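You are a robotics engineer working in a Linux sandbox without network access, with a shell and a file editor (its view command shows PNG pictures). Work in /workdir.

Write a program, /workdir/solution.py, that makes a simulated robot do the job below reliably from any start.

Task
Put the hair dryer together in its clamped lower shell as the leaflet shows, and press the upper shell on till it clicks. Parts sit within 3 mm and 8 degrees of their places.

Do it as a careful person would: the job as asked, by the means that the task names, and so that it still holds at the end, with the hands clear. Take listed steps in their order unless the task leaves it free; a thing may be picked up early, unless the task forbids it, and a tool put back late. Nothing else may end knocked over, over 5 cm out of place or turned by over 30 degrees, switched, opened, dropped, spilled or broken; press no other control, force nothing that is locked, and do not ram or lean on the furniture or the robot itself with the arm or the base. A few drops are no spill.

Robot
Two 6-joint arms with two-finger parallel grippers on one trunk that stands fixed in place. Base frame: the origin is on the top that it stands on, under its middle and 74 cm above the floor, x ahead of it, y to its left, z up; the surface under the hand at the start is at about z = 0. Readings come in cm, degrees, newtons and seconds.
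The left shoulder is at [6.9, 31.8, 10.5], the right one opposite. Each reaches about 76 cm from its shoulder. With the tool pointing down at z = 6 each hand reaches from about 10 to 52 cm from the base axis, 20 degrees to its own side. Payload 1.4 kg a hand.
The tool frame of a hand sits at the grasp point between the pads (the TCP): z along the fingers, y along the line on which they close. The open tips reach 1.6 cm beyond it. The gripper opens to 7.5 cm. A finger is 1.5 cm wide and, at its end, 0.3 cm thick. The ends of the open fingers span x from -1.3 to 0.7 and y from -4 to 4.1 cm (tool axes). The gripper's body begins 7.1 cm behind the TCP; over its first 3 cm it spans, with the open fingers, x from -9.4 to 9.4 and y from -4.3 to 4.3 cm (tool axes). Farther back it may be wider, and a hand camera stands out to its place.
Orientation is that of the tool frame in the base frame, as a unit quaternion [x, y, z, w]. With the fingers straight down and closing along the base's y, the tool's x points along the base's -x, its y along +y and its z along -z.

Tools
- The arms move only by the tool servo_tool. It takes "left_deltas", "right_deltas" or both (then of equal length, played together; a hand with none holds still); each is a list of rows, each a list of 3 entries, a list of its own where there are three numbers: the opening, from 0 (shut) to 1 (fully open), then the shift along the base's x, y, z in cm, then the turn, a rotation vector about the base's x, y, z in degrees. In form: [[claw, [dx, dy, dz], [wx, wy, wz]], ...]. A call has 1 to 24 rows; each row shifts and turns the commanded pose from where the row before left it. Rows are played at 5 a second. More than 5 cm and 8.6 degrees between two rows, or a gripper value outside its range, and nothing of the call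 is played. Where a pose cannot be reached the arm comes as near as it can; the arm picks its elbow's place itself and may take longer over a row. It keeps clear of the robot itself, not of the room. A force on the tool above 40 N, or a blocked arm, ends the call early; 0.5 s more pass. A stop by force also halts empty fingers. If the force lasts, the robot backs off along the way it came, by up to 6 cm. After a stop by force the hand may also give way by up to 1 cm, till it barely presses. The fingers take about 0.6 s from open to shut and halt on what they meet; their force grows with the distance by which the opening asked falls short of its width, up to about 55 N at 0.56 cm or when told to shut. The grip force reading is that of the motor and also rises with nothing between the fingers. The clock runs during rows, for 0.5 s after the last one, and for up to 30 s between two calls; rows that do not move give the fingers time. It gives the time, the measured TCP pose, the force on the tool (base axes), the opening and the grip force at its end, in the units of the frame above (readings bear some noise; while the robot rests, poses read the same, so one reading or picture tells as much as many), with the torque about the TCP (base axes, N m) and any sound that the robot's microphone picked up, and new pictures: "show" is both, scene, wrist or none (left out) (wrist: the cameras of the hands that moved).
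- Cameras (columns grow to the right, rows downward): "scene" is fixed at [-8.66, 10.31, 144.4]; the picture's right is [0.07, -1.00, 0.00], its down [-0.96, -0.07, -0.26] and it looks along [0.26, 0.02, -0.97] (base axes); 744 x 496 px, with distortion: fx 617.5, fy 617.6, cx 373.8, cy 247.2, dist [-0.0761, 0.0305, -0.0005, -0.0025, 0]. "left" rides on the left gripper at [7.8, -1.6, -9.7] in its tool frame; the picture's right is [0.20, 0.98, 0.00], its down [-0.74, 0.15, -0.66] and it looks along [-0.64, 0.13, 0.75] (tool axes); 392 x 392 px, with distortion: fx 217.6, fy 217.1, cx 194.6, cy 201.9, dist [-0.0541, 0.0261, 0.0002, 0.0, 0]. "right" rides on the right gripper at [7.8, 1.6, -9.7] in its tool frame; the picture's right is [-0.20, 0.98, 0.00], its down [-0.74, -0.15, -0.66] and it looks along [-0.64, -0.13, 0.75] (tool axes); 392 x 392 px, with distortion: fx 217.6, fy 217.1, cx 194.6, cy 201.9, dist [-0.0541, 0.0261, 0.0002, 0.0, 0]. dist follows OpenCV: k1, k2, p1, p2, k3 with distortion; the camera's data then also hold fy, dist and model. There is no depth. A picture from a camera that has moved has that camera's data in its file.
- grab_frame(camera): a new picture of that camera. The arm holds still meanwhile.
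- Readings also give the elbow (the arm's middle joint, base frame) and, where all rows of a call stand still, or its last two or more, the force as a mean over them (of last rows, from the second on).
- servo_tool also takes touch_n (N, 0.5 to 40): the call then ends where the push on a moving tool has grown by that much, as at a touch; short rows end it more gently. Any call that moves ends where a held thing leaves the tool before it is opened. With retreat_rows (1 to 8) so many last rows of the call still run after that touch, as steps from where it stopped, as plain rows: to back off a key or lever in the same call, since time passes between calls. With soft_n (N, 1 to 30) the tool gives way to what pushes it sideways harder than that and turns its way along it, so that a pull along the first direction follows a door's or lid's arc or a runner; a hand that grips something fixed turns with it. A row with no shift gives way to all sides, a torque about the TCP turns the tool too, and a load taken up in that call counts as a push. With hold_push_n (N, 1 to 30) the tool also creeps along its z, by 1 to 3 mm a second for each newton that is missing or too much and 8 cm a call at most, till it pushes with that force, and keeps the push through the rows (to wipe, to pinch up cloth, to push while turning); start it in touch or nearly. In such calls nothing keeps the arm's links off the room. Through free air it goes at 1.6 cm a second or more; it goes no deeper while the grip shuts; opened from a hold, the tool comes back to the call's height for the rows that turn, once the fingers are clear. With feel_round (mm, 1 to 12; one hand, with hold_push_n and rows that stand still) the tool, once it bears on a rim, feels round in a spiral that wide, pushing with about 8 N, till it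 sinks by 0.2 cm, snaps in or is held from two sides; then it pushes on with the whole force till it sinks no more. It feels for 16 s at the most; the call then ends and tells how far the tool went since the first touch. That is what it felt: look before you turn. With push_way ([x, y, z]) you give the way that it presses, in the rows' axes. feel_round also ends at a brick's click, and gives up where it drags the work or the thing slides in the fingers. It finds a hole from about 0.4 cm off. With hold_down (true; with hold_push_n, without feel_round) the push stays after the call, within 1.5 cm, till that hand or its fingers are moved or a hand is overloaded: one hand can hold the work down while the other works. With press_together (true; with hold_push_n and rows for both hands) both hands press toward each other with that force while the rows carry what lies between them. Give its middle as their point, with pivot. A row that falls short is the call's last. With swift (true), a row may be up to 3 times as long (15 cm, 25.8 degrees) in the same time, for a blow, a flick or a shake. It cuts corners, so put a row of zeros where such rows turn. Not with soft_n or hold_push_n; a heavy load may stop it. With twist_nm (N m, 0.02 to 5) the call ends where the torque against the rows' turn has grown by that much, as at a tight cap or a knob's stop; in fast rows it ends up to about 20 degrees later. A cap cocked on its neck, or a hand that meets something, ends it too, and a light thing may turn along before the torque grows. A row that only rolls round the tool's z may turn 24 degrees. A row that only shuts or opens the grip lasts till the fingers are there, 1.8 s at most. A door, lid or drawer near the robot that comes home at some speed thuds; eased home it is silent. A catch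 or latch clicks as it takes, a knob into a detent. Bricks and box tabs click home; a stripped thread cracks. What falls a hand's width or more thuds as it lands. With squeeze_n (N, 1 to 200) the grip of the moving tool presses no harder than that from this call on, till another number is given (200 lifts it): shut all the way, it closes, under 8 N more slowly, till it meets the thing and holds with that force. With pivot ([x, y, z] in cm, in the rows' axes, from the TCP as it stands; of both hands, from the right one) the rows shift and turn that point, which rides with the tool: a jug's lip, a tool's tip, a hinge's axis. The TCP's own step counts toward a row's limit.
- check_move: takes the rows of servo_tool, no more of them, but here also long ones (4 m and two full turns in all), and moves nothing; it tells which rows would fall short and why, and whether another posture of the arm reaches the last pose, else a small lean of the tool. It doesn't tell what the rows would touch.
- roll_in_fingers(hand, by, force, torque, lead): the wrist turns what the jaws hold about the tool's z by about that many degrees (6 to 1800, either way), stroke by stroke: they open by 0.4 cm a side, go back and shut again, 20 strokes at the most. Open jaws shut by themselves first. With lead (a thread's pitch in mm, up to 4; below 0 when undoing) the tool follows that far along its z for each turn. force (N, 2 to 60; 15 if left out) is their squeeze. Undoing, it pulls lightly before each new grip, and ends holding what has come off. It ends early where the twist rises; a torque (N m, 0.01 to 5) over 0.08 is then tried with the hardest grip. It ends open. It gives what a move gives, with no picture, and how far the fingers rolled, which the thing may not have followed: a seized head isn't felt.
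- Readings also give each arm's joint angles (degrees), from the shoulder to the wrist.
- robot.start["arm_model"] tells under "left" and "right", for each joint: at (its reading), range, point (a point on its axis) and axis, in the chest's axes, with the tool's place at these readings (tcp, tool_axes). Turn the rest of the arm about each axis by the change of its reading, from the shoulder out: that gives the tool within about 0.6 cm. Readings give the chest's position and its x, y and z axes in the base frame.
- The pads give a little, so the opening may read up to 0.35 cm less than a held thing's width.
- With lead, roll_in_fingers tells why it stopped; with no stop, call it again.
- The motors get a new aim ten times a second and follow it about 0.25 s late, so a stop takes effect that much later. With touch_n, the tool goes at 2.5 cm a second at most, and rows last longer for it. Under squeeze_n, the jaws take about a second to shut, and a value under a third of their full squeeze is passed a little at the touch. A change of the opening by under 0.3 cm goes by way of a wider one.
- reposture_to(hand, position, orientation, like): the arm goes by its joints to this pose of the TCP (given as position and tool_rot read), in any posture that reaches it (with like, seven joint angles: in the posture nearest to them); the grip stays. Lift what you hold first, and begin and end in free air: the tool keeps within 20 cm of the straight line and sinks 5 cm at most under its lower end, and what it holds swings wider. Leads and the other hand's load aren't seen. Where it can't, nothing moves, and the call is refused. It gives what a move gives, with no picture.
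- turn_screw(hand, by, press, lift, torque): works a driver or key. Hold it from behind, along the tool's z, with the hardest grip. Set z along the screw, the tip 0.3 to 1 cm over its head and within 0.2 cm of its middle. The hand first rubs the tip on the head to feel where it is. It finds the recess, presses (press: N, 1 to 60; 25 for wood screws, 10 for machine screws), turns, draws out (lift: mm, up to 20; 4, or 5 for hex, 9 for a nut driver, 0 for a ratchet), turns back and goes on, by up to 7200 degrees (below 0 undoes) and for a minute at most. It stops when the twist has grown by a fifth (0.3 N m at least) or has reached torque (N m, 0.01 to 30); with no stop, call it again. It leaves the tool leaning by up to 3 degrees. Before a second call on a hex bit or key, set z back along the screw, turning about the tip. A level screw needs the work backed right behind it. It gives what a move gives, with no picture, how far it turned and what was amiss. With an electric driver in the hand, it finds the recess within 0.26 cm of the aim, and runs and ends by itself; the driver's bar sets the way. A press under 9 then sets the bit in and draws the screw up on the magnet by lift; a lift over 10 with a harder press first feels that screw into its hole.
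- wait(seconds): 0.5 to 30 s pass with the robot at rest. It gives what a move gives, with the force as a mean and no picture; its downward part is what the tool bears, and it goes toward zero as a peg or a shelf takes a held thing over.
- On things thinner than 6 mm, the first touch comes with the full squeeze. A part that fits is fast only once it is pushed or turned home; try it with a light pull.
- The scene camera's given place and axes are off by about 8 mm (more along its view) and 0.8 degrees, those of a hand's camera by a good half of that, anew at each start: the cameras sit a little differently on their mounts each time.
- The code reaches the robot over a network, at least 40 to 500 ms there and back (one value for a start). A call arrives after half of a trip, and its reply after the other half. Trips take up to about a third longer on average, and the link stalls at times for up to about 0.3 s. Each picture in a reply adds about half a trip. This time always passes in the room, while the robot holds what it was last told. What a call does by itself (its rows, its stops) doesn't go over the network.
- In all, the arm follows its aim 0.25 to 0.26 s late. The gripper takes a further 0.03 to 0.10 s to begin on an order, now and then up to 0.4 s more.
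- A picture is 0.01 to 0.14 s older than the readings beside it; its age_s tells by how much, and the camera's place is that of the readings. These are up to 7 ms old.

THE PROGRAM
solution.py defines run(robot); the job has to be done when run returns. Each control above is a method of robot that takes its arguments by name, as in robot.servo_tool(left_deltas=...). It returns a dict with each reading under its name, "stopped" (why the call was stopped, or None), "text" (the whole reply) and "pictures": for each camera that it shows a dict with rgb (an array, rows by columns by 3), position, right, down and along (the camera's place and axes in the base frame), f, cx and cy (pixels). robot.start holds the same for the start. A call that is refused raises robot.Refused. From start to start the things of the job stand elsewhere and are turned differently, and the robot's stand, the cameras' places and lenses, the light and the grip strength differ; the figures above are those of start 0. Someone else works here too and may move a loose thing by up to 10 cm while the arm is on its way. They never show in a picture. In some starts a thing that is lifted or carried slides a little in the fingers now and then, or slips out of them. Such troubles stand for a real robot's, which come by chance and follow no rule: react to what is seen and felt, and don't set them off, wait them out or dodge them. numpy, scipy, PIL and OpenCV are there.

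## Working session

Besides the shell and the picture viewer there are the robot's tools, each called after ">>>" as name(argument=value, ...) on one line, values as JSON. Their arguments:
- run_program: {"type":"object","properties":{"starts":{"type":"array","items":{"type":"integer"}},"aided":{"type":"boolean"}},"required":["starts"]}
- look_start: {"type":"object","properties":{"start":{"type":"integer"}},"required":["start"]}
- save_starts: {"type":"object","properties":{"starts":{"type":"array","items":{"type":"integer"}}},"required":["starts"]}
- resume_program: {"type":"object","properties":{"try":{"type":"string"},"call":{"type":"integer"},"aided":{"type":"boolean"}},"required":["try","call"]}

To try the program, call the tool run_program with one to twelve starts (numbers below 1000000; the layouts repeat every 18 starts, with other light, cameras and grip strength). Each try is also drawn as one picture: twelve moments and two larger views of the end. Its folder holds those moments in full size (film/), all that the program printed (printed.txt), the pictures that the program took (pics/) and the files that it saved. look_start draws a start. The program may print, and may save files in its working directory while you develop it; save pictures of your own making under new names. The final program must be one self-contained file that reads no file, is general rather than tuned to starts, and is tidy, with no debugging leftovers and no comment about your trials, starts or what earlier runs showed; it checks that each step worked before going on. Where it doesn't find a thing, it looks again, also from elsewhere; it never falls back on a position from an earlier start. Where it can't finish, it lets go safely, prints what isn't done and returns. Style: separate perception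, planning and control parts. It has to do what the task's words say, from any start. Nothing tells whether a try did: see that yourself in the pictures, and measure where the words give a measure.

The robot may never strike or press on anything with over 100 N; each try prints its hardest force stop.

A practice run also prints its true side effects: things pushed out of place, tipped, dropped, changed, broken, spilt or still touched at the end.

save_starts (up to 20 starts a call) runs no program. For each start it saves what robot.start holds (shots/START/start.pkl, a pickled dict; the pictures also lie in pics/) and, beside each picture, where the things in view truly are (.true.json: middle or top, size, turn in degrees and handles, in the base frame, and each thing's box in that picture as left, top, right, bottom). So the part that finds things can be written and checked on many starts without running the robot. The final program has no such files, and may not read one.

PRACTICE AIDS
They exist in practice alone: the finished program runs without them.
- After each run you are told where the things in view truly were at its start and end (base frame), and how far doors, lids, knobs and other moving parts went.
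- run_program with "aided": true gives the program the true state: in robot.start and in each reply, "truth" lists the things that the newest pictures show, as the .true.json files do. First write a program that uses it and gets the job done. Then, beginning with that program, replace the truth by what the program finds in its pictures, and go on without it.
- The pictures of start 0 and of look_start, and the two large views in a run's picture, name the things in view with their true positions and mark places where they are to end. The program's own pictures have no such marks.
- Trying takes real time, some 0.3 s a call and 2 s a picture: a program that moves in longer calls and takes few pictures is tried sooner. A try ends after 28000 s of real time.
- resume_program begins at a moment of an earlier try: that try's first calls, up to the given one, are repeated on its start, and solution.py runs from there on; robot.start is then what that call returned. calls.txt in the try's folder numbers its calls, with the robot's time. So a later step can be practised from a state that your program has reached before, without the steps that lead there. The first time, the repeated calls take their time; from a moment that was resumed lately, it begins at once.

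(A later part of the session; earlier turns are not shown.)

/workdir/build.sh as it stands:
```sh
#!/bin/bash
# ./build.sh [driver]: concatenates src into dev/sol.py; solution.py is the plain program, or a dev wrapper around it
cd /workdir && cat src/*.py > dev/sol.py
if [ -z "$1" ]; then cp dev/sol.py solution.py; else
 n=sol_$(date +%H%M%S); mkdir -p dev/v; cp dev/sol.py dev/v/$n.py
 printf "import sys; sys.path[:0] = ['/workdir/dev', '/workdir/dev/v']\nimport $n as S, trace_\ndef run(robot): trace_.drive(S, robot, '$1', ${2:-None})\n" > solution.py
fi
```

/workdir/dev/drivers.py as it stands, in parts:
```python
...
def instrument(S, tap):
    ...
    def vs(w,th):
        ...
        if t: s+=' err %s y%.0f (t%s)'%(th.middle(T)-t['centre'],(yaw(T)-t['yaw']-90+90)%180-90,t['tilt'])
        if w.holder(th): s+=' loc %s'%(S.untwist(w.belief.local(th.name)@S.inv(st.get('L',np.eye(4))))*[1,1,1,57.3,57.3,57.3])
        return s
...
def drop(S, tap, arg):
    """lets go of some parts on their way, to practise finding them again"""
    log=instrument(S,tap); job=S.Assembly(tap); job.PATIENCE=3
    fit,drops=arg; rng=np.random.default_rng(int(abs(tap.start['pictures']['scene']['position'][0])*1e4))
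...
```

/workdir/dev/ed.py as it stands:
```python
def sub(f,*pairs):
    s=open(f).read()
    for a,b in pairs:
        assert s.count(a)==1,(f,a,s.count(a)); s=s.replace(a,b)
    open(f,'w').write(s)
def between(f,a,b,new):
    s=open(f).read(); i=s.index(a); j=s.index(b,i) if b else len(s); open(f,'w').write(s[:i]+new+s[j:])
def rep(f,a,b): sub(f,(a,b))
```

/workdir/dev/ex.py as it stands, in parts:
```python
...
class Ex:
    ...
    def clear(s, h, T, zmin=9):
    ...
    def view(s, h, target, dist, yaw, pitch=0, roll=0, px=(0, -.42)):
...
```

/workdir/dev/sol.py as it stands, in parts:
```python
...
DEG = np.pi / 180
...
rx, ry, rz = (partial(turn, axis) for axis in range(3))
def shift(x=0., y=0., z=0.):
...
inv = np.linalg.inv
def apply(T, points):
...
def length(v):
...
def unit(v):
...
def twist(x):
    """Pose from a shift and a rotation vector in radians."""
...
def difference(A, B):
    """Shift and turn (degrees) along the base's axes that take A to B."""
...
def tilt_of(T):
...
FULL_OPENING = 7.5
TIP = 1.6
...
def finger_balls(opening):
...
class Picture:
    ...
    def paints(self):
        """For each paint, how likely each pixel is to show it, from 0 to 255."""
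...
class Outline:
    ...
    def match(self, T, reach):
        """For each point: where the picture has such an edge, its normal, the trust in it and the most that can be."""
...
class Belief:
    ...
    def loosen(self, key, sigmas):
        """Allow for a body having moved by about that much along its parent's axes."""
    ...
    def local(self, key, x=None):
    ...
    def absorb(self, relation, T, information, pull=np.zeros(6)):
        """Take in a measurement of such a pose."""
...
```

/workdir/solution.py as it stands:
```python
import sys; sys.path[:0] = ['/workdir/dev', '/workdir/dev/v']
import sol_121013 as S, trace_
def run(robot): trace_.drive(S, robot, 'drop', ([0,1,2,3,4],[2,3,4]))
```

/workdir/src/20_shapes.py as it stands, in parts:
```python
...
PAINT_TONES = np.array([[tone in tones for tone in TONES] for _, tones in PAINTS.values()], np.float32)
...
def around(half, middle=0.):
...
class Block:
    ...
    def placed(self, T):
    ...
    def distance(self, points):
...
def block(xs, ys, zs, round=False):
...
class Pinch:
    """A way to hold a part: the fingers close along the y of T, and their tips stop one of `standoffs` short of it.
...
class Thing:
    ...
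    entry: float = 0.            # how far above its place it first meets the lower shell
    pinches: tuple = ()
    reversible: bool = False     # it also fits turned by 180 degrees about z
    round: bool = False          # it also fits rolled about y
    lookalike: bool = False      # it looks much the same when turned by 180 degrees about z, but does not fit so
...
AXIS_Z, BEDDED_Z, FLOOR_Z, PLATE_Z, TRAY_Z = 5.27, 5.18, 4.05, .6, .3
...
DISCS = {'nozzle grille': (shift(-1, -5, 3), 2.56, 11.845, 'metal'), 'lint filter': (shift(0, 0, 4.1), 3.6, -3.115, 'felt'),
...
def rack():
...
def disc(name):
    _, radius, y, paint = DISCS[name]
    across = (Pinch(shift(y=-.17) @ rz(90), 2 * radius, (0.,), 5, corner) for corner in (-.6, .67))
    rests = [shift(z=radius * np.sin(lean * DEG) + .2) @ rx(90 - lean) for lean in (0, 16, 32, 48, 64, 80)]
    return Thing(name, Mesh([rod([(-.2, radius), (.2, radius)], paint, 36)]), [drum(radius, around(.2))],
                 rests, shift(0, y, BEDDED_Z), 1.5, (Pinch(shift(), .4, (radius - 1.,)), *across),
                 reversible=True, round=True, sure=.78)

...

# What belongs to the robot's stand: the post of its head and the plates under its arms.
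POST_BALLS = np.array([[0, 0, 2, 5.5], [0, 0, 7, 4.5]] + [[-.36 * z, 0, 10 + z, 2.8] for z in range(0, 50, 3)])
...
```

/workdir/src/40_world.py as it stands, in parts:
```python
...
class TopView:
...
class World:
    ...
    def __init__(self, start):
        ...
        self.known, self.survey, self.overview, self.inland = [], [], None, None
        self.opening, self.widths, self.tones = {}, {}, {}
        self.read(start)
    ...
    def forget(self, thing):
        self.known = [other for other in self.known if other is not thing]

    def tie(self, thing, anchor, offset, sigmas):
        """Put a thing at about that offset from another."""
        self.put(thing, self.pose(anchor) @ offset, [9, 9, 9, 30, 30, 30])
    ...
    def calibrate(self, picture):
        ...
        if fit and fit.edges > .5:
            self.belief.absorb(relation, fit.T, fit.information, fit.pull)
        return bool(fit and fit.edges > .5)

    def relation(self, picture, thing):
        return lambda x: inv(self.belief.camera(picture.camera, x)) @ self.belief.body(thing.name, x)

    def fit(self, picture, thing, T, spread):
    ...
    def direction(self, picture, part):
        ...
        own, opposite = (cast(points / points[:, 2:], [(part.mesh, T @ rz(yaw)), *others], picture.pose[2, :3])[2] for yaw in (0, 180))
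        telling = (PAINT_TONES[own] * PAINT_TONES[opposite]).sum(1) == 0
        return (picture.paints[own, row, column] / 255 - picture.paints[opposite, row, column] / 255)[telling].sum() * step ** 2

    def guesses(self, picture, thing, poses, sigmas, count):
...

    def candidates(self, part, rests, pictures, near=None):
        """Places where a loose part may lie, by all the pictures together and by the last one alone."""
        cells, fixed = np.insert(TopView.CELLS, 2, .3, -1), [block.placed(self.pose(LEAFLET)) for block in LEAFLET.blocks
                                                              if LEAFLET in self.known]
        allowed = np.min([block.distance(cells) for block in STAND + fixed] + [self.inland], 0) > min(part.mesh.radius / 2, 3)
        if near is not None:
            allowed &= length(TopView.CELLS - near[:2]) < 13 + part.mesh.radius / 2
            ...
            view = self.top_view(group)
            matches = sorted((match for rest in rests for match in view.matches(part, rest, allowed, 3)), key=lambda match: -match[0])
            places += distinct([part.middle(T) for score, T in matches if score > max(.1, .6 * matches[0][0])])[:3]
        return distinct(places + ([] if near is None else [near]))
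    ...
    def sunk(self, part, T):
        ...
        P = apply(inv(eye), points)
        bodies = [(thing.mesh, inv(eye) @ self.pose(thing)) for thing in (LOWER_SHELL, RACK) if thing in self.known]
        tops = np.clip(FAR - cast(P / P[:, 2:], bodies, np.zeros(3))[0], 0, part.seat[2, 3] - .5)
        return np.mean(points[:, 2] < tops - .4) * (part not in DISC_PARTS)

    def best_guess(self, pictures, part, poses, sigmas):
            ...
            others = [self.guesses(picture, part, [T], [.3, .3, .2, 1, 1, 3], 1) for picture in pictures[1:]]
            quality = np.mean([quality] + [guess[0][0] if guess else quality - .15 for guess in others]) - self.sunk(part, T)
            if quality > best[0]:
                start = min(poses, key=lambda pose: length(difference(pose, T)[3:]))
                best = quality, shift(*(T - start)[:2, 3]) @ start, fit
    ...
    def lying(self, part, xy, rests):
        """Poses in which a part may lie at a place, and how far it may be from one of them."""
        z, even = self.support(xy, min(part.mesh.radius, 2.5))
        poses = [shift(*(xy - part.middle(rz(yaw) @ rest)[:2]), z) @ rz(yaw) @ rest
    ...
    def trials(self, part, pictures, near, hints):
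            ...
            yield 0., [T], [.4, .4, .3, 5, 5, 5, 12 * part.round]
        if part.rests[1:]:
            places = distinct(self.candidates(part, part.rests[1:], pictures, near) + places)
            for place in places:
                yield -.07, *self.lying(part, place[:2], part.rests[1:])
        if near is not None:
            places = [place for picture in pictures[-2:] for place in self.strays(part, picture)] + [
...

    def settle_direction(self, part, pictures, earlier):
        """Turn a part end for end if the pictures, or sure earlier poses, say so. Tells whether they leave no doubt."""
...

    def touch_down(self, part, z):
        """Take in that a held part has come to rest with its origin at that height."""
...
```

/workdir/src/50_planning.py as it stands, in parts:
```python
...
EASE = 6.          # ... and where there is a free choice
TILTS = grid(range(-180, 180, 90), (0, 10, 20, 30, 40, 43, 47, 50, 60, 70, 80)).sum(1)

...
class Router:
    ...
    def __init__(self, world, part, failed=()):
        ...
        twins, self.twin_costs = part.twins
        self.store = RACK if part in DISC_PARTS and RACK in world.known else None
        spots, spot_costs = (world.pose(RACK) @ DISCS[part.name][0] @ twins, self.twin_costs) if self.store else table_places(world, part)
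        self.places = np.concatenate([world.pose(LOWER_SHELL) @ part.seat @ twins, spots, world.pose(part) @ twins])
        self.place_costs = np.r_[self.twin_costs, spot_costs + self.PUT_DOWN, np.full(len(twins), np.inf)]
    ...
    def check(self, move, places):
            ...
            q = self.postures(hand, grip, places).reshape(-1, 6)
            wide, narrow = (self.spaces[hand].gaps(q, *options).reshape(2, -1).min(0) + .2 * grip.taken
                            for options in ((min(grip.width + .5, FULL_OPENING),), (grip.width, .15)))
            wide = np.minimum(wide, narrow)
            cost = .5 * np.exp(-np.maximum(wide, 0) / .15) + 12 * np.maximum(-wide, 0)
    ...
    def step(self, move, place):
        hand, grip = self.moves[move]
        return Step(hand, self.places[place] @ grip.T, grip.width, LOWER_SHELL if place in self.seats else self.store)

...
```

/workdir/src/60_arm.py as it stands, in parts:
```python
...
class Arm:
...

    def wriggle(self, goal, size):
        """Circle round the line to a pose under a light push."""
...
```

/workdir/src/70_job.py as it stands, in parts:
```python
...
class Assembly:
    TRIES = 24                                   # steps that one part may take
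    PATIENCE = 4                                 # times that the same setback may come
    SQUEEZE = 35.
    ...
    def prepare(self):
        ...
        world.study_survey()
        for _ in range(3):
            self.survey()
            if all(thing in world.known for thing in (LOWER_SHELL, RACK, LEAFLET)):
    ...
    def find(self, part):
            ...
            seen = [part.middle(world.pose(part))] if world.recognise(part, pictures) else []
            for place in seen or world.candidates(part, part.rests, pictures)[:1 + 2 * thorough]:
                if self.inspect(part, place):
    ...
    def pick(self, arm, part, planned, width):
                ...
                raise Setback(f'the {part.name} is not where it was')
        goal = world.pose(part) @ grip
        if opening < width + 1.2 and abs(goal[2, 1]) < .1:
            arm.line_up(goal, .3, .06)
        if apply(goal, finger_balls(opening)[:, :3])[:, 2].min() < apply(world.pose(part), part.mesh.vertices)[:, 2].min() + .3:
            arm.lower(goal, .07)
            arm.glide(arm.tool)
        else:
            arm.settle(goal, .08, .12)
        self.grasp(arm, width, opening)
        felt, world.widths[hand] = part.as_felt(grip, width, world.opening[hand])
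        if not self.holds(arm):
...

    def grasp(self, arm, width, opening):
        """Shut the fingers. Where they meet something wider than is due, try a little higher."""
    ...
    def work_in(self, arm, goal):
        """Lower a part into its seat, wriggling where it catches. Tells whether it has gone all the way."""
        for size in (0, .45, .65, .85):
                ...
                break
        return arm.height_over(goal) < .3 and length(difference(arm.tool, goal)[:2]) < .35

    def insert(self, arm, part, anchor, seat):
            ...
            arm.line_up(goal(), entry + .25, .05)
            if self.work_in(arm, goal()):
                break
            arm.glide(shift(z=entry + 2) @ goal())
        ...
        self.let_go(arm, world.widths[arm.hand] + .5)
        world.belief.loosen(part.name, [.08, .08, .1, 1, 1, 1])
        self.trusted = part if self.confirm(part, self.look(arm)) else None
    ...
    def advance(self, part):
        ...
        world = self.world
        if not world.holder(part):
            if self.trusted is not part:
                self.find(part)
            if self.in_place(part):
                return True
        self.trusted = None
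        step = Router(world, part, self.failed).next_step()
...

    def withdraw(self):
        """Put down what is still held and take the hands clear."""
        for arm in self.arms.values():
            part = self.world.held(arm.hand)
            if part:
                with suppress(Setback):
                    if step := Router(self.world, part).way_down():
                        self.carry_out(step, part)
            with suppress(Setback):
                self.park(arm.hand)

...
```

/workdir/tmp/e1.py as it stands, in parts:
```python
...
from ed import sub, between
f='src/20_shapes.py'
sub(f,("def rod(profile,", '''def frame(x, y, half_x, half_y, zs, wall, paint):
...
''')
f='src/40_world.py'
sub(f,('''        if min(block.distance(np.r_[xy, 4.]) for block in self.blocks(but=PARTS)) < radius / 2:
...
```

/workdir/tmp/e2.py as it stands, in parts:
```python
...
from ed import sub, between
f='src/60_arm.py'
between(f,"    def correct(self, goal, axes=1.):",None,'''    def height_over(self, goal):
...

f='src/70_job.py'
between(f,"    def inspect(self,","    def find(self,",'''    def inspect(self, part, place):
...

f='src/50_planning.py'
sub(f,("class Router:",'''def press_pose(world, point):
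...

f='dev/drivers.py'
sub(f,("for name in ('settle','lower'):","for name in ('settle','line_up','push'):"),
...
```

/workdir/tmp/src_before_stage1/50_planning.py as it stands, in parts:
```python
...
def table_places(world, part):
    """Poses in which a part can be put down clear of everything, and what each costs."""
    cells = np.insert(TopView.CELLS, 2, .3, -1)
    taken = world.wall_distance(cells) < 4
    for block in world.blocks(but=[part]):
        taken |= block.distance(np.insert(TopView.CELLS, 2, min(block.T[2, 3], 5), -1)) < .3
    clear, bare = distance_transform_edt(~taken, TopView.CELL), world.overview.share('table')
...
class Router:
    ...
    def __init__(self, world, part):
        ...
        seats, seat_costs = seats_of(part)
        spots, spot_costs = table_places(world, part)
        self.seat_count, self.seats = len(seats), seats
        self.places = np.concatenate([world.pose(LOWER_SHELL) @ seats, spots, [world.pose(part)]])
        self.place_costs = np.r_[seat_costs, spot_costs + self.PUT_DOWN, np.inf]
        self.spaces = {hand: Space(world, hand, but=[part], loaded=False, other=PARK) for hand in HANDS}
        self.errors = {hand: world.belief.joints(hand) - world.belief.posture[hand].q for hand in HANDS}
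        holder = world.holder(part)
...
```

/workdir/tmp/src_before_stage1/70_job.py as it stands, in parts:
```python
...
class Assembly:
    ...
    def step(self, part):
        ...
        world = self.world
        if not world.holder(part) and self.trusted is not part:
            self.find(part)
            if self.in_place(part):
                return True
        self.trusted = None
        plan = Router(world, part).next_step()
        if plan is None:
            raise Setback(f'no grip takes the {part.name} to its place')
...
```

```bash
cd /workdir; python - <<'EOF'
import sys; sys.path.insert(0,'dev')
from ed import rep as sub
f='src/20_shapes.py'
sub(f,"""    across = (Pinch(shift(y=-.17) @ rz(90), 2 * radius, (0.,), 5, corner) for corner in (-.6, .67))
    rests = [shift(z=radius * np.sin(lean * DEG) + .2) @ rx(90 - lean) for lean in (0, 16, 32, 48, 64, 80)]
""","""    across = (Pinch(shift(y=-.1) @ rz(90), 2 * radius, (0.,), cost, corner) for cost, corner in ((1.5, 0), (3, -.6), (3, .67)))
    props = [shift(z=radius * np.sin(lean * DEG) + .2) @ rx(90 - lean) for lean in range(16, 90, 16)]
""")
sub(f,"""                 rests, shift(0, y, BEDDED_Z), 1.5, (Pinch(shift(), .4, (radius - 1.,)), *across),
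                 reversible=True, round=True, sure=.78)""","""                 [shift(z=.2) @ rx(90)], shift(0, y, BEDDED_Z), 1.5, (Pinch(shift(), .4, (radius - 1.,)), *across), props,
                 reversible=True, round=True, sure=.78)""")
sub(f,"""    pinches: tuple = ()
""","""    pinches: tuple = ()
    props: list = field(default_factory=list)                # the ways it can lean on something
""")
f='src/40_world.py'
sub(f,"self.opening, self.widths, self.tones = {}, {}, {}","self.opening, self.widths, self.tones, self.evidence = {}, {}, {}, {}")
sub(f,"""if other is not thing]

""","""if other is not thing]
        self.evidence.pop(thing, None)

""")
sub(f,"""            self.belief.absorb(relation, fit.T, fit.information, fit.pull)
            return fit

""","""            self.belief.absorb(relation, fit.T, fit.information, fit.pull)
        if thing in self.evidence:
            self.evidence[thing] += self.direction(picture, thing)
        return fit

""")
sub(f,"""        telling = (PAINT_TONES[own] * PAINT_TONES[opposite]).sum(1) == 0
        return (picture.paints[own, row, column] / 255 - picture.paints[opposite, row, column] / 255)[telling].sum() * step ** 2
""","""        return (picture.paints[own, row, column] / 255 - picture.paints[opposite, row, column] / 255).sum() * step ** 2
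""")
sub(f,"""        cells, fixed = np.insert(TopView.CELLS, 2, .3, -1), [block.placed(self.pose(LEAFLET)) for block in LEAFLET.blocks
                                                              if LEAFLET in self.known]
        allowed = np.min([block.distance(cells) for block in STAND + fixed] + [self.inland], 0) > min(part.mesh.radius / 2, 3)
""","""        cells = np.insert(TopView.CELLS, 2, .3, -1)
        barred = STAND + ([BEHIND_LEAFLET.placed(self.pose(LEAFLET))] if LEAFLET in self.known else [])
        allowed = np.min([area.distance(cells) for area in barred] + [self.inland], 0) > min(part.mesh.radius / 2, 3)
""")
sub(f,"""            matches = sorted((match for rest in rests for match in view.matches(part, rest, allowed, 3)), key=lambda match: -match[0])
""","""            matches = [(score - self.remoteness(T), T) for rest in rests for score, T in view.matches(part, rest, allowed, 3)]
            matches.sort(key=lambda match: -match[0])
""")
sub(f,"""    def candidates(self""","""    def remoteness(self, T):
        \"\"\"How much it speaks against a find that it is far from the dryer.\"\"\"
        return max(length((T - self.pose(LOWER_SHELL))[:2, 3]) - 55, 0) / 60

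    def candidates(self""")
sub(f,"""        \"\"\"The share of a part at T that would lie below the top of the table, the fixture or the rack.\"\"\"""",
"""        \"\"\"The share of a part at T that would lie below the top of the table, the fixture or the rack's holders.\"\"\"""")
sub(f,"""        bodies = [(thing.mesh, inv(eye) @ self.pose(thing)) for thing in (LOWER_SHELL, RACK) if thing in self.known]
""","""        solid = [LOWER_SHELL] + [RACK] * (RACK in self.known and part not in DISC_PARTS)
        bodies = [(thing.mesh, inv(eye) @ self.pose(thing)) for thing in solid]
""")
sub(f,"tops - .4) * (part not in DISC_PARTS)","tops - .4)")
sub(f,"""            quality = np.mean([quality] + [guess[0][0] if guess else quality - .15 for guess in others]) - self.sunk(part, T)
""","""            quality = np.mean([quality] + [guess[0][0] if guess else quality - .15 for guess in others])
            quality -= self.sunk(part, T) + self.remoteness(T)
""")
sub(f,"self.support(xy, min(part.mesh.radius, 2.5))","self.support(xy, min(part.mesh.radius, 4 if part in DISC_PARTS else 2.5))")
sub(f,"""        if part.rests[1:]:
            places = distinct(self.candidates(part, part.rests[1:], pictures, near) + places)
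            for place in places:
                yield -.07, *self.lying(part, place[:2], part.rests[1:])
""","""        if unusual := part.rests[1:] + part.props:
            places = distinct(self.candidates(part, unusual, pictures, near) + places)
            for place in places:
                yield -.07, *self.lying(part, place[:2], unusual)
""")
a=open(f).read(); i=a.index("    def settle_direction"); j=a.index("    def touch_down")
open(f,'w').write(a[:i]+'''    def turn_round(self, part):
        """Take a part to be turned end for end."""
        self.put(part, self.belief.local(part.name) @ rz(180), [.5, .5, .2, 3, 3, 5], self.holder(part))
        self.evidence[part] *= -1

    def settle_direction(self, part, pictures, earlier):
        """Turn a part round if the pictures, or sure earlier poses, say so. Tells whether they leave no doubt.
        Every later picture of it adds to the evidence."""
        if not part.lookalike:
            return True
        evidence = sum(self.direction(picture, part) for picture in pictures)
        for T, (yaw, weight) in product(earlier, ((0, 2), (180, -2))):
            change = difference(T, self.pose(part) @ rz(yaw))
            evidence += weight * (length(change[:3]) < 1.5 and length(change[3:]) < 35)
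        self.evidence[part] = evidence
        if evidence < 0:
            self.turn_round(part)
            for picture in pictures:
                self.track(picture, part)
        return abs(evidence) > 1

'''+a[j:])
sub('src/20_shapes.py',"""# What belongs to the robot's stand""","""BEHIND_LEAFLET = block((0, 60), around(21), (0, 5))

# What belongs to the robot's stand""")

f='src/50_planning.py'
sub(f,"""        self.store = RACK if part in DISC_PARTS and RACK in world.known else None
        spots, spot_costs = (world.pose(RACK) @ DISCS[part.name][0] @ twins, self.twin_costs) if self.store else table_places(world, part)
""","""        spots, spot_costs = table_places(world, part)
        self.anchors = [LOWER_SHELL] * len(twins) + [None] * len(spots)
        if part in DISC_PARTS and RACK in world.known:
            spots = np.concatenate([spots, world.pose(RACK) @ DISCS[part.name][0] @ twins])
            spot_costs, self.anchors = np.r_[spot_costs, self.twin_costs], self.anchors + [RACK] * len(twins)
""")
sub(f,"grip.width, LOWER_SHELL if place in self.seats else self.store)","grip.width, (self.anchors + [None] * len(self.origins))[place])")
sub(f,"""            wide, narrow = (self.spaces[hand].gaps(q, *options).reshape(2, -1).min(0) + .2 * grip.taken
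                            for options in ((min(grip.width + .5, FULL_OPENING),), (grip.width, .15)))
""","""            opening = grip.width + (1.2 if grip.width > SNUG else .5)
            wide, narrow = (self.spaces[hand].gaps(q, *options).reshape(2, -1).min(0) + .2 * grip.taken
                            for options in ((opening,), (grip.width, .15)))
""")
sub(f,"""TILTS = grid""","""SNUG = FULL_OPENING - .45    # round anything wider the fingers are set down one after the other
TILTS = grid""")

f='src/60_arm.py'
sub(f,"""    def wriggle(self""",'''    def straddle(self, goal):
        """Set the open fingers down round a flat thing that barely fits between them. One goes first and nudges it."""
        closing, tip = unit(goal[:3, 1] * [1, 1, 0]), apply(goal, [0, FULL_OPENING / 2, TIP])

        def beside(out, roll):
            return twist(np.r_[tip + out * closing, roll * DEG * np.cross([0, 0, 1], closing)]) @ shift(*-tip) @ goal
        self.line_up(beside(.5, 5), .7, .1)
        self.lower(beside(.5, 5), .1)
        level = shift(z=self.height_over(beside(.5, 5)))
        self.settle(level @ beside(-.4, 5), .08)
        self.glide(level @ beside(-.4, 0), .2)
        self.lower(level @ beside(-.4, 0), .1)

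    def wriggle(self''')

f='src/70_job.py'
sub(f,"TRIES = 24 ","TRIES = 40 ")
sub(f,"PATIENCE = 4 ","PATIENCE = 6 ")
sub(f,"world.candidates(part, part.rests, pictures)","world.candidates(part, part.rests + part.props, pictures)")
sub(f,"""        goal = world.pose(part) @ grip
        if opening < width + 1.2 and abs(goal[2, 1]) < .1:
            arm.line_up(goal, .3, .06)
        if apply(goal, finger_balls(opening)[:, :3])[:, 2].min() < apply(world.pose(part), part.mesh.vertices)[:, 2].min() + .3:
            arm.lower(goal, .07)
            arm.glide(arm.tool)
        else:
            arm.settle(goal, .08, .12)
        self.grasp(arm, width, opening)
""","""        self.reach_round(arm, part, world.pose(part) @ grip, width, opening)
        self.grasp(arm, width, opening)
""")
sub(f,"""    def grasp(self""",'''    def reach_round(self, arm, part, goal, width, opening):
        """Bring the open fingers to their grip. Where that is low, they go down till they touch."""
        underside = apply(self.world.pose(part), part.mesh.vertices)[:, 2].min()
        height = apply(goal, finger_balls(opening)[:, :3])[:, 2].min() - underside
        if width > SNUG and height < .9:
            arm.straddle(goal)
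        else:
            if opening < width + 1.2 and abs(goal[2, 1]) < .1:
                arm.line_up(goal, .3, .06)
            if height > .3:
                return arm.settle(goal, .08, .12)
            arm.lower(goal, .07)
        arm.glide(arm.tool)

    def grasp(self''')
sub(f,"""wriggling where it catches. Tells whether it has gone all the way.""","""wriggling where it catches. Gives the height that seems to be left.""")
sub(f,"return arm.height_over(goal) < .3 and length(difference(arm.tool, goal)[:2]) < .35","return arm.height_over(goal) if length(difference(arm.tool, goal)[:2]) < .35 else np.inf")
sub(f,"""        for _ in range(3):
            arm.settle(shift(z=entry + 1.3)""","""        for allowed in (.3, .55 * part.entry, .55 * part.entry):
            arm.settle(shift(z=entry + 1.3)""")
sub(f,"""            if self.work_in(arm, goal()):
""","""            if (left := self.work_in(arm, goal())) < allowed:
""")
sub(f,"world.belief.loosen(part.name, [.08, .08, .1, 1, 1, 1])","world.belief.loosen(part.name, [.08, .08, max(.1, left - .1), 1, 1, 1])")
sub(f,"""        if not world.holder(part):
            if self.trusted is not part:
                self.find(part)
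            if self.in_place(part):
                return True
""","""        if not world.holder(part) and self.trusted is not part:
            self.find(part)
        if world.evidence.get(part, 0) < 0:
            world.turn_round(part)
        if not world.holder(part) and self.in_place(part):
            return True
""")
sub(f,"""    def withdraw(self):
        \"\"\"Put down what is still held and take the hands clear.\"\"\"
        for arm in self.arms.values():
            part = self.world.held(arm.hand)
            if part:
                with suppress(Setback):
                    if step := Router(self.world, part).way_down():
                        self.carry_out(step, part)
            with suppress(Setback):
""",'''    def give_up(self, arm, part):
        """Put a held part down at a free place, or else on what is below it."""
        world = self.world
        with suppress(Setback):
            if step := Router(world, part).way_down():
                self.carry_out(step, part)
        with suppress(Setback):
            if world.holder(part):
                arm.lower(shift(z=-apply(world.pose(part), part.mesh.vertices)[:, 2].min()) @ arm.tool)
                self.let_go(arm, world.widths[arm.hand] + 1.2)

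    def withdraw(self):
        """Put down what is still held and take the hands clear."""
        for arm in self.arms.values():
            if part := self.world.held(arm.hand):
                self.give_up(arm, part)
            with suppress(Setback):
''')
# a plain list of anchors
f='src/50_planning.py'
sub(f,"grip.width, (self.anchors + [None] * len(self.origins))[place])","grip.width, self.anchors.get(place))")
sub(f,"""        self.anchors = [LOWER_SHELL] * len(twins) + [None] * len(spots)
        if part in DISC_PARTS and RACK in world.known:
            spots = np.concatenate([spots, world.pose(RACK) @ DISCS[part.name][0] @ twins])
            spot_costs, self.anchors = np.r_[spot_costs, self.twin_costs], self.anchors + [RACK] * len(twins)
""","""        self.anchors = dict.fromkeys(range(len(twins)), LOWER_SHELL)
        if part in DISC_PARTS and RACK in world.known:
            spots = np.concatenate([world.pose(RACK) @ DISCS[part.name][0] @ twins, spots])
            spot_costs = np.r_[self.twin_costs, spot_costs]
            self.anchors.update(dict.fromkeys(range(len(twins), 2 * len(twins)), RACK))
""")
sub('dev/drivers.py',"        if w.holder(th): s+=","        if th in w.evidence: s+=' ev%.1f'%w.evidence[th]\n        if w.holder(th): s+=")
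sub('dev/drivers.py',"job.PATIENCE=3","job.PATIENCE=4")
EOF
./build.sh; cat > tmp/r2.py <<'EOF'
# router for flat discs at some places
import sys; sys.path.insert(0,'tmp')
from r1 import *
for s,k,xyz in [(11,3,(43.7,32.9,.5)),(8,2,(37.3,41.3,.5)),(10,3,(27,39.8,.7)),(10,4,(27.8,58.8,.5)),(10,4,(20,0,.2)),(10,3,(15,45,.2)),(10,2,(30,10,.2)),(10,3,(46,24,.2)),(10,3,(27,17,.2)),(10,3,(26,31,.8)),(9,3,(30,-5,.2))]:
    w=world(s); p=S.PARTS[k]
    for o in S.PARTS[:k]: w.put(o,w.pose(S.LOWER_SHELL)@o.seat,[.1]*6)
    w.put(p,S.shift(*xyz)@S.rx(90),[.1]*6); t0=time.time()
    r=S.Router(w,p); step=r.next_step(); cost,steps=r.chain()
    print(s,p.name,xyz,'NONE' if step is None else ' > '.join('%s lean%.0f/%.0f w%.1f to %s'%(r.moves[m][0],180-S.tilt_of(r.places[o]@r.moves[m][1].T),180-S.tilt_of(r.places[t]@r.moves[m][1].T),r.moves[m][1].width,r.places[t][:3,3].round()) for m,o,t in steps),'%.1f %.0fs'%(cost,time.time()-t0),r.costs.shape,flush=True)
EOF
OMP_NUM_THREADS=1 python tmp/r2.py & OMP_NUM_THREADS=1 python tmp/r1.py 0 9 > tmp/o1.txt; wait; cat tmp/o1.txt
```

```text
11 lint filter (43.7, 32.9, 0.5) left lean20/20 w7.2 to [25.  5.  0.] > left lean40/53 w7.2 to [28. 49.  4.] > left lean40/10 w0.4 to [36. 21.  5.] 28.1 12s (704, 1145)
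8 nozzle grille (37.3, 41.3, 0.5) left lean47/44 w5.1 to [32. 39.  3.] > left lean10/10 w0.4 to [41. 31.  5.] 20.7 6s (704, 1532)
10 lint filter (27, 39.8, 0.7) left lean43/48 w7.2 to [28. 49.  4.] > left lean37/3 w0.4 to [36. 21.  5.] 18.7 7s (704, 1018)
10 intake grille (27.8, 58.8, 0.5) left lean40/50 w7.2 to [28. 54.  4.] > left lean10/10 w0.4 to [36. 20.  5.] 14.3 3s (704, 1018)
10 intake grille (20, 0, 0.2) left lean40/50 w7.2 to [28. 54.  4.] > left lean10/10 w0.4 to [36. 20.  5.] 14.2 3s (704, 1018)
10 lint filter (15, 45, 0.2) left lean40/53 w7.2 to [28. 49.  4.] > left lean10/10 w0.4 to [36. 21.  5.] 15.6 3s (704, 1018)
10 nozzle grille (30, 10, 0.2) left lean47/44 w5.1 to [26. 44.  3.] > left lean10/0 w0.4 to [36. 36.  5.] 18.4 4s (704, 1363)
10 lint filter (46, 24, 0.2) NONE inf 7s (704, 1018)
10 lint filter (27, 17, 0.2) left lean0/0 w7.2 to [10. 65.  0.] > left lean40/53 w7.2 to [28. 49.  4.] > left lean40/10 w0.4 to [36. 21.  5.] 21.3 5s (704, 1018)
10 lint filter (26, 31, 0.8) left lean43/48 w7.2 to [28. 49.  4.] > left lean10/10 w0.4 to [36. 21.  5.] 16.1 6s (704, 1018)
9 lint filter (30, -5, 0.2) NONE inf 5s (704, 732)
0 heat:L0>L10(2.3) fan :L7(1.6) nozz:L10(0.5) lint:L10(0.3) inta:L10(0.3) cool:R0>L0(2.3) heat:L0(0.1) spee:L0(0.1) capa:L10(0.4) cord:R0>L0(2.2) uppe:R30>L0(3.3) 13s
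9 heat:L0(0.6) fan :L10(0.7) nozz:L0(0.5) lint:L20(0.7) inta:L20(0.8) cool:R30(1.4) heat:R20(0.6) spee:L47>R20(5.1) capa:L43>R10(4.2) cord:L20w4.6(5.4) uppe:L65w0.8>L20(25.6) 15s
```

```bash
cd /workdir; sed -i 's/^for s,k,xyz in .*/for s,k,xyz in eval(sys.argv[1]):/' tmp/r2.py; OMP_NUM_THREADS=1 python tmp/r2.py "[(9,3,(45,-5,.2)),(9,2,(45,-5,.2)),(9,4,(35,-25,.2)),(2,4,(35,-5,.2)),(3,3,(25,5,.2)),(3,2,(25,5,.2))]" & OMP_NUM_THREADS=1 python tmp/r2.py "[(0,3,(25,0,.2)),(0,2,(25,0,.2)),(13,4,(35,45,.2)),(13,2,(45,45,.2)),(13,3,(45,45,.2))]" > tmp/o1.txt; wait; cat tmp/o1.txt
```

```text
9 lint filter (45, -5, 0.2) NONE inf 6s (704, 732)
9 nozzle grille (45, -5, 0.2) NONE inf 6s (704, 879)
9 intake grille (35, -25, 0.2) right lean43/48 w7.2 to [11.  3.  4.] > left lean10/20 w0.4 to [45. 11.  5.] 13.9 3s (704, 732)
2 intake grille (35, -5, 0.2) left lean40/50 w7.2 to [28. 44.  4.] > left lean10/10 w0.4 to [36. 10.  5.] 13.6 3s (704, 1022)
3 lint filter (25, 5, 0.2) left lean40/51 w7.2 to [32. 34.  4.] > left lean10/10 w0.4 to [41.  6.  5.] 11.6 2s (704, 1205)
3 nozzle grille (25, 5, 0.2) left lean0/0 w5.1 to [35. 60.  0.] > left lean47/44 w5.1 to [32. 29.  3.] > left lean10/10 w0.4 to [41. 21.  5.] 33.4 17s (704, 1576)
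0 lint filter (25, 0, 0.2) left lean40/53 w7.2 to [32. 44.  4.] > left lean10/10 w0.4 to [41. 16.  5.] 15.2 3s (704, 1204)
0 nozzle grille (25, 0, 0.2) left lean47/44 w5.1 to [32. 39.  3.] > left lean10/10 w0.4 to [41. 31.  5.] 18.7 5s (704, 1529)
13 intake grille (35, 45, 0.2) left lean43/48 w7.2 to [28. 39.  4.] > left lean10/10 w0.4 to [36.  5.  5.] 14.4 3s (704, 1098)
13 nozzle grille (45, 45, 0.2) left lean47/44 w5.1 to [26. 29.  3.] > left lean10/0 w0.4 to [36. 21.  5.] 18.9 5s (704, 1385)
13 lint filter (45, 45, 0.2) left lean40/51 w7.2 to [28. 34.  4.] > left lean10/10 w0.4 to [36.  6.  5.] 11.3 2s (704, 1098)
```

```bash
cd /workdir; python - <<'EOF'
import sys; sys.path.insert(0,'dev')
from ed import rep as sub
f='src/20_shapes.py'
sub(f,"""    across = (Pinch(shift(y=-.1) @ rz(90), 2 * radius, (0.,), cost, corner) for cost, corner in ((1.5, 0), (3, -.6), (3, .67)))
""","""    across = (Pinch(shift(y=-.1) @ rz(90), 2 * radius, (0.,), 1.5),
              *(Pinch(shift(0, -.1, .2) @ rz(90), 2 * radius, (0.,), 3, corner) for corner in (-.6, .67)))
""")
EOF
./build.sh; OMP_NUM_THREADS=1 python tmp/r2.py "[(9,3,(45,-5,.2)),(9,2,(45,-5,.2)),(9,4,(35,-25,.2)),(2,4,(35,-5,.2)),(3,3,(25,5,.2)),(3,2,(25,5,.2)),(8,2,(37.3,41.3,.5))]" & OMP_NUM_THREADS=1 python tmp/r2.py "[(0,3,(25,0,.2)),(0,2,(25,0,.2)),(13,4,(35,45,.2)),(13,2,(45,45,.2)),(13,3,(45,45,.2)),(11,3,(43.7,32.9,.5))]" > tmp/o1.txt; wait; cat tmp/o1.txt
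```

```text
9 lint filter (45, -5, 0.2) NONE inf 5s (704, 732)
9 nozzle grille (45, -5, 0.2) NONE inf 6s (704, 879)
9 intake grille (35, -25, 0.2) right lean43/48 w7.2 to [11.  3.  4.] > left lean10/20 w0.4 to [45. 11.  5.] 13.9 3s (704, 732)
2 intake grille (35, -5, 0.2) left lean43/47 w7.2 to [28. 44.  4.] > left lean10/10 w0.4 to [36. 10.  5.] 13.6 3s (704, 1022)
3 lint filter (25, 5, 0.2) left lean40/51 w7.2 to [32. 34.  4.] > left lean10/10 w0.4 to [41.  6.  5.] 11.7 2s (704, 1205)
3 nozzle grille (25, 5, 0.2) left lean0/0 w5.1 to [35. 60.  0.] > left lean47/44 w5.1 to [32. 29.  3.] > left lean10/10 w0.4 to [41. 21.  5.] 32.6 13s (704, 1576)
8 nozzle grille (37.3, 41.3, 0.5) left lean47/44 w5.1 to [32. 39.  3.] > left lean10/10 w0.4 to [41. 31.  5.] 20.9 6s (704, 1532)
0 lint filter (25, 0, 0.2) left lean40/53 w7.2 to [32. 44.  4.] > left lean10/10 w0.4 to [41. 16.  5.] 14.3 3s (704, 1204)
0 nozzle grille (25, 0, 0.2) left lean47/44 w5.1 to [32. 39.  3.] > left lean10/10 w0.4 to [41. 31.  5.] 18.6 5s (704, 1529)
13 intake grille (35, 45, 0.2) left lean40/51 w7.2 to [28. 39.  4.] > left lean10/10 w0.4 to [36.  5.  5.] 13.9 3s (704, 1098)
13 nozzle grille (45, 45, 0.2) left lean47/44 w5.1 to [26. 29.  3.] > left lean10/0 w0.4 to [36. 21.  5.] 18.9 5s (704, 1385)
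13 lint filter (45, 45, 0.2) left lean43/48 w7.2 to [28. 34.  4.] > left lean10/10 w0.4 to [36.  6.  5.] 11.3 2s (704, 1098)
11 lint filter (43.7, 32.9, 0.5) left lean20/20 w7.2 to [ 15. -10.   0.] > left lean40/53 w7.2 to [28. 49.  4.] > left lean40/10 w0.4 to [36. 21.  5.] 25.2 11s (704, 1145)
```

```bash
cd /workdir && ls src dev tmp | head -150 && wc -l src/* && cat build.sh
```

```text
dev:
__pycache__
base.py
dbg.py
drivers.py
ed.py
endcheck.py
ex.py
ex1.py
ins.py
ip.py
kin.py
lg.py
models.py
mos.py
replay.py
rig.py
show.py
slides.py
sol.py
state.py
trace_.py
tv.py
v
vis.py

src:
10_geometry.py
20_shapes.py
30_vision.py
40_world.py
50_planning.py
60_arm.py
70_job.py

tmp:
B_004_start10.pkl
B_005_start2.pkl
B_005_start3.pkl
a.png
b.png
b1.py
b2.py
c1.py
c2.py
c3.py
c4.py
c5.py
c6.py
c81.py
calls.pkl
collect.py
d1.py
d2.py
d2.txt
d3.py
d4.py
dir.pkl
e1.py
e2.py
e3.py
e4.py
e5.py
ed1.py
ed2.py
ed3.py
ed4.py
f1.py
f2.py
f3.py
f4.py
f5.py
fake.py
g1.py
g2.py
g3.py
grip.pkl
h1.py
h2.py
j1.py
j2.py
k.py
k1.py
l1.py
leaf.png
mem.log
o1
o1.txt
o2
o2.txt
o3.py
p1.py
p2.py
q1.py
q2.py
r1.py
r2.py
r3.py
r4.py
r9.py
s1.py
s10.py
s11.py
s12.py
s13.py
s2.py
s3.py
s4.py
s5.py
s6.py
s7.py
s8.py
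s9.py
sl.py
src_016
src_019
src_before_stage1
sw.pkl
t0.py
t1.py
tones.pkl
tones.py
v1.py
v2.py
v3.py
w.png
x0.npy
   204 src/10_geometry.py
   370 src/20_shapes.py
   430 src/30_vision.py
   472 src/40_world.py
   356 src/50_planning.py
   161 src/60_arm.py
   426 src/70_job.py
  2419 total
#!/bin/bash
# ./build.sh [driver]: concatenates src into dev/sol.py; solution.py is the plain program, or a dev wrapper around it
cd /workdir && cat src/*.py > dev/sol.py
if [ -z "$1" ]; then cp dev/sol.py solution.py; else
 n=sol_$(date +%H%M%S); mkdir -p dev/v; cp dev/sol.py dev/v/$n.py
 printf "import sys; sys.path[:0] = ['/workdir/dev', '/workdir/dev/v']\nimport $n as S, trace_\ndef run(robot): trace_.drive(S, robot, '$1', ${2:-None})\n" > solution.py
fi
```

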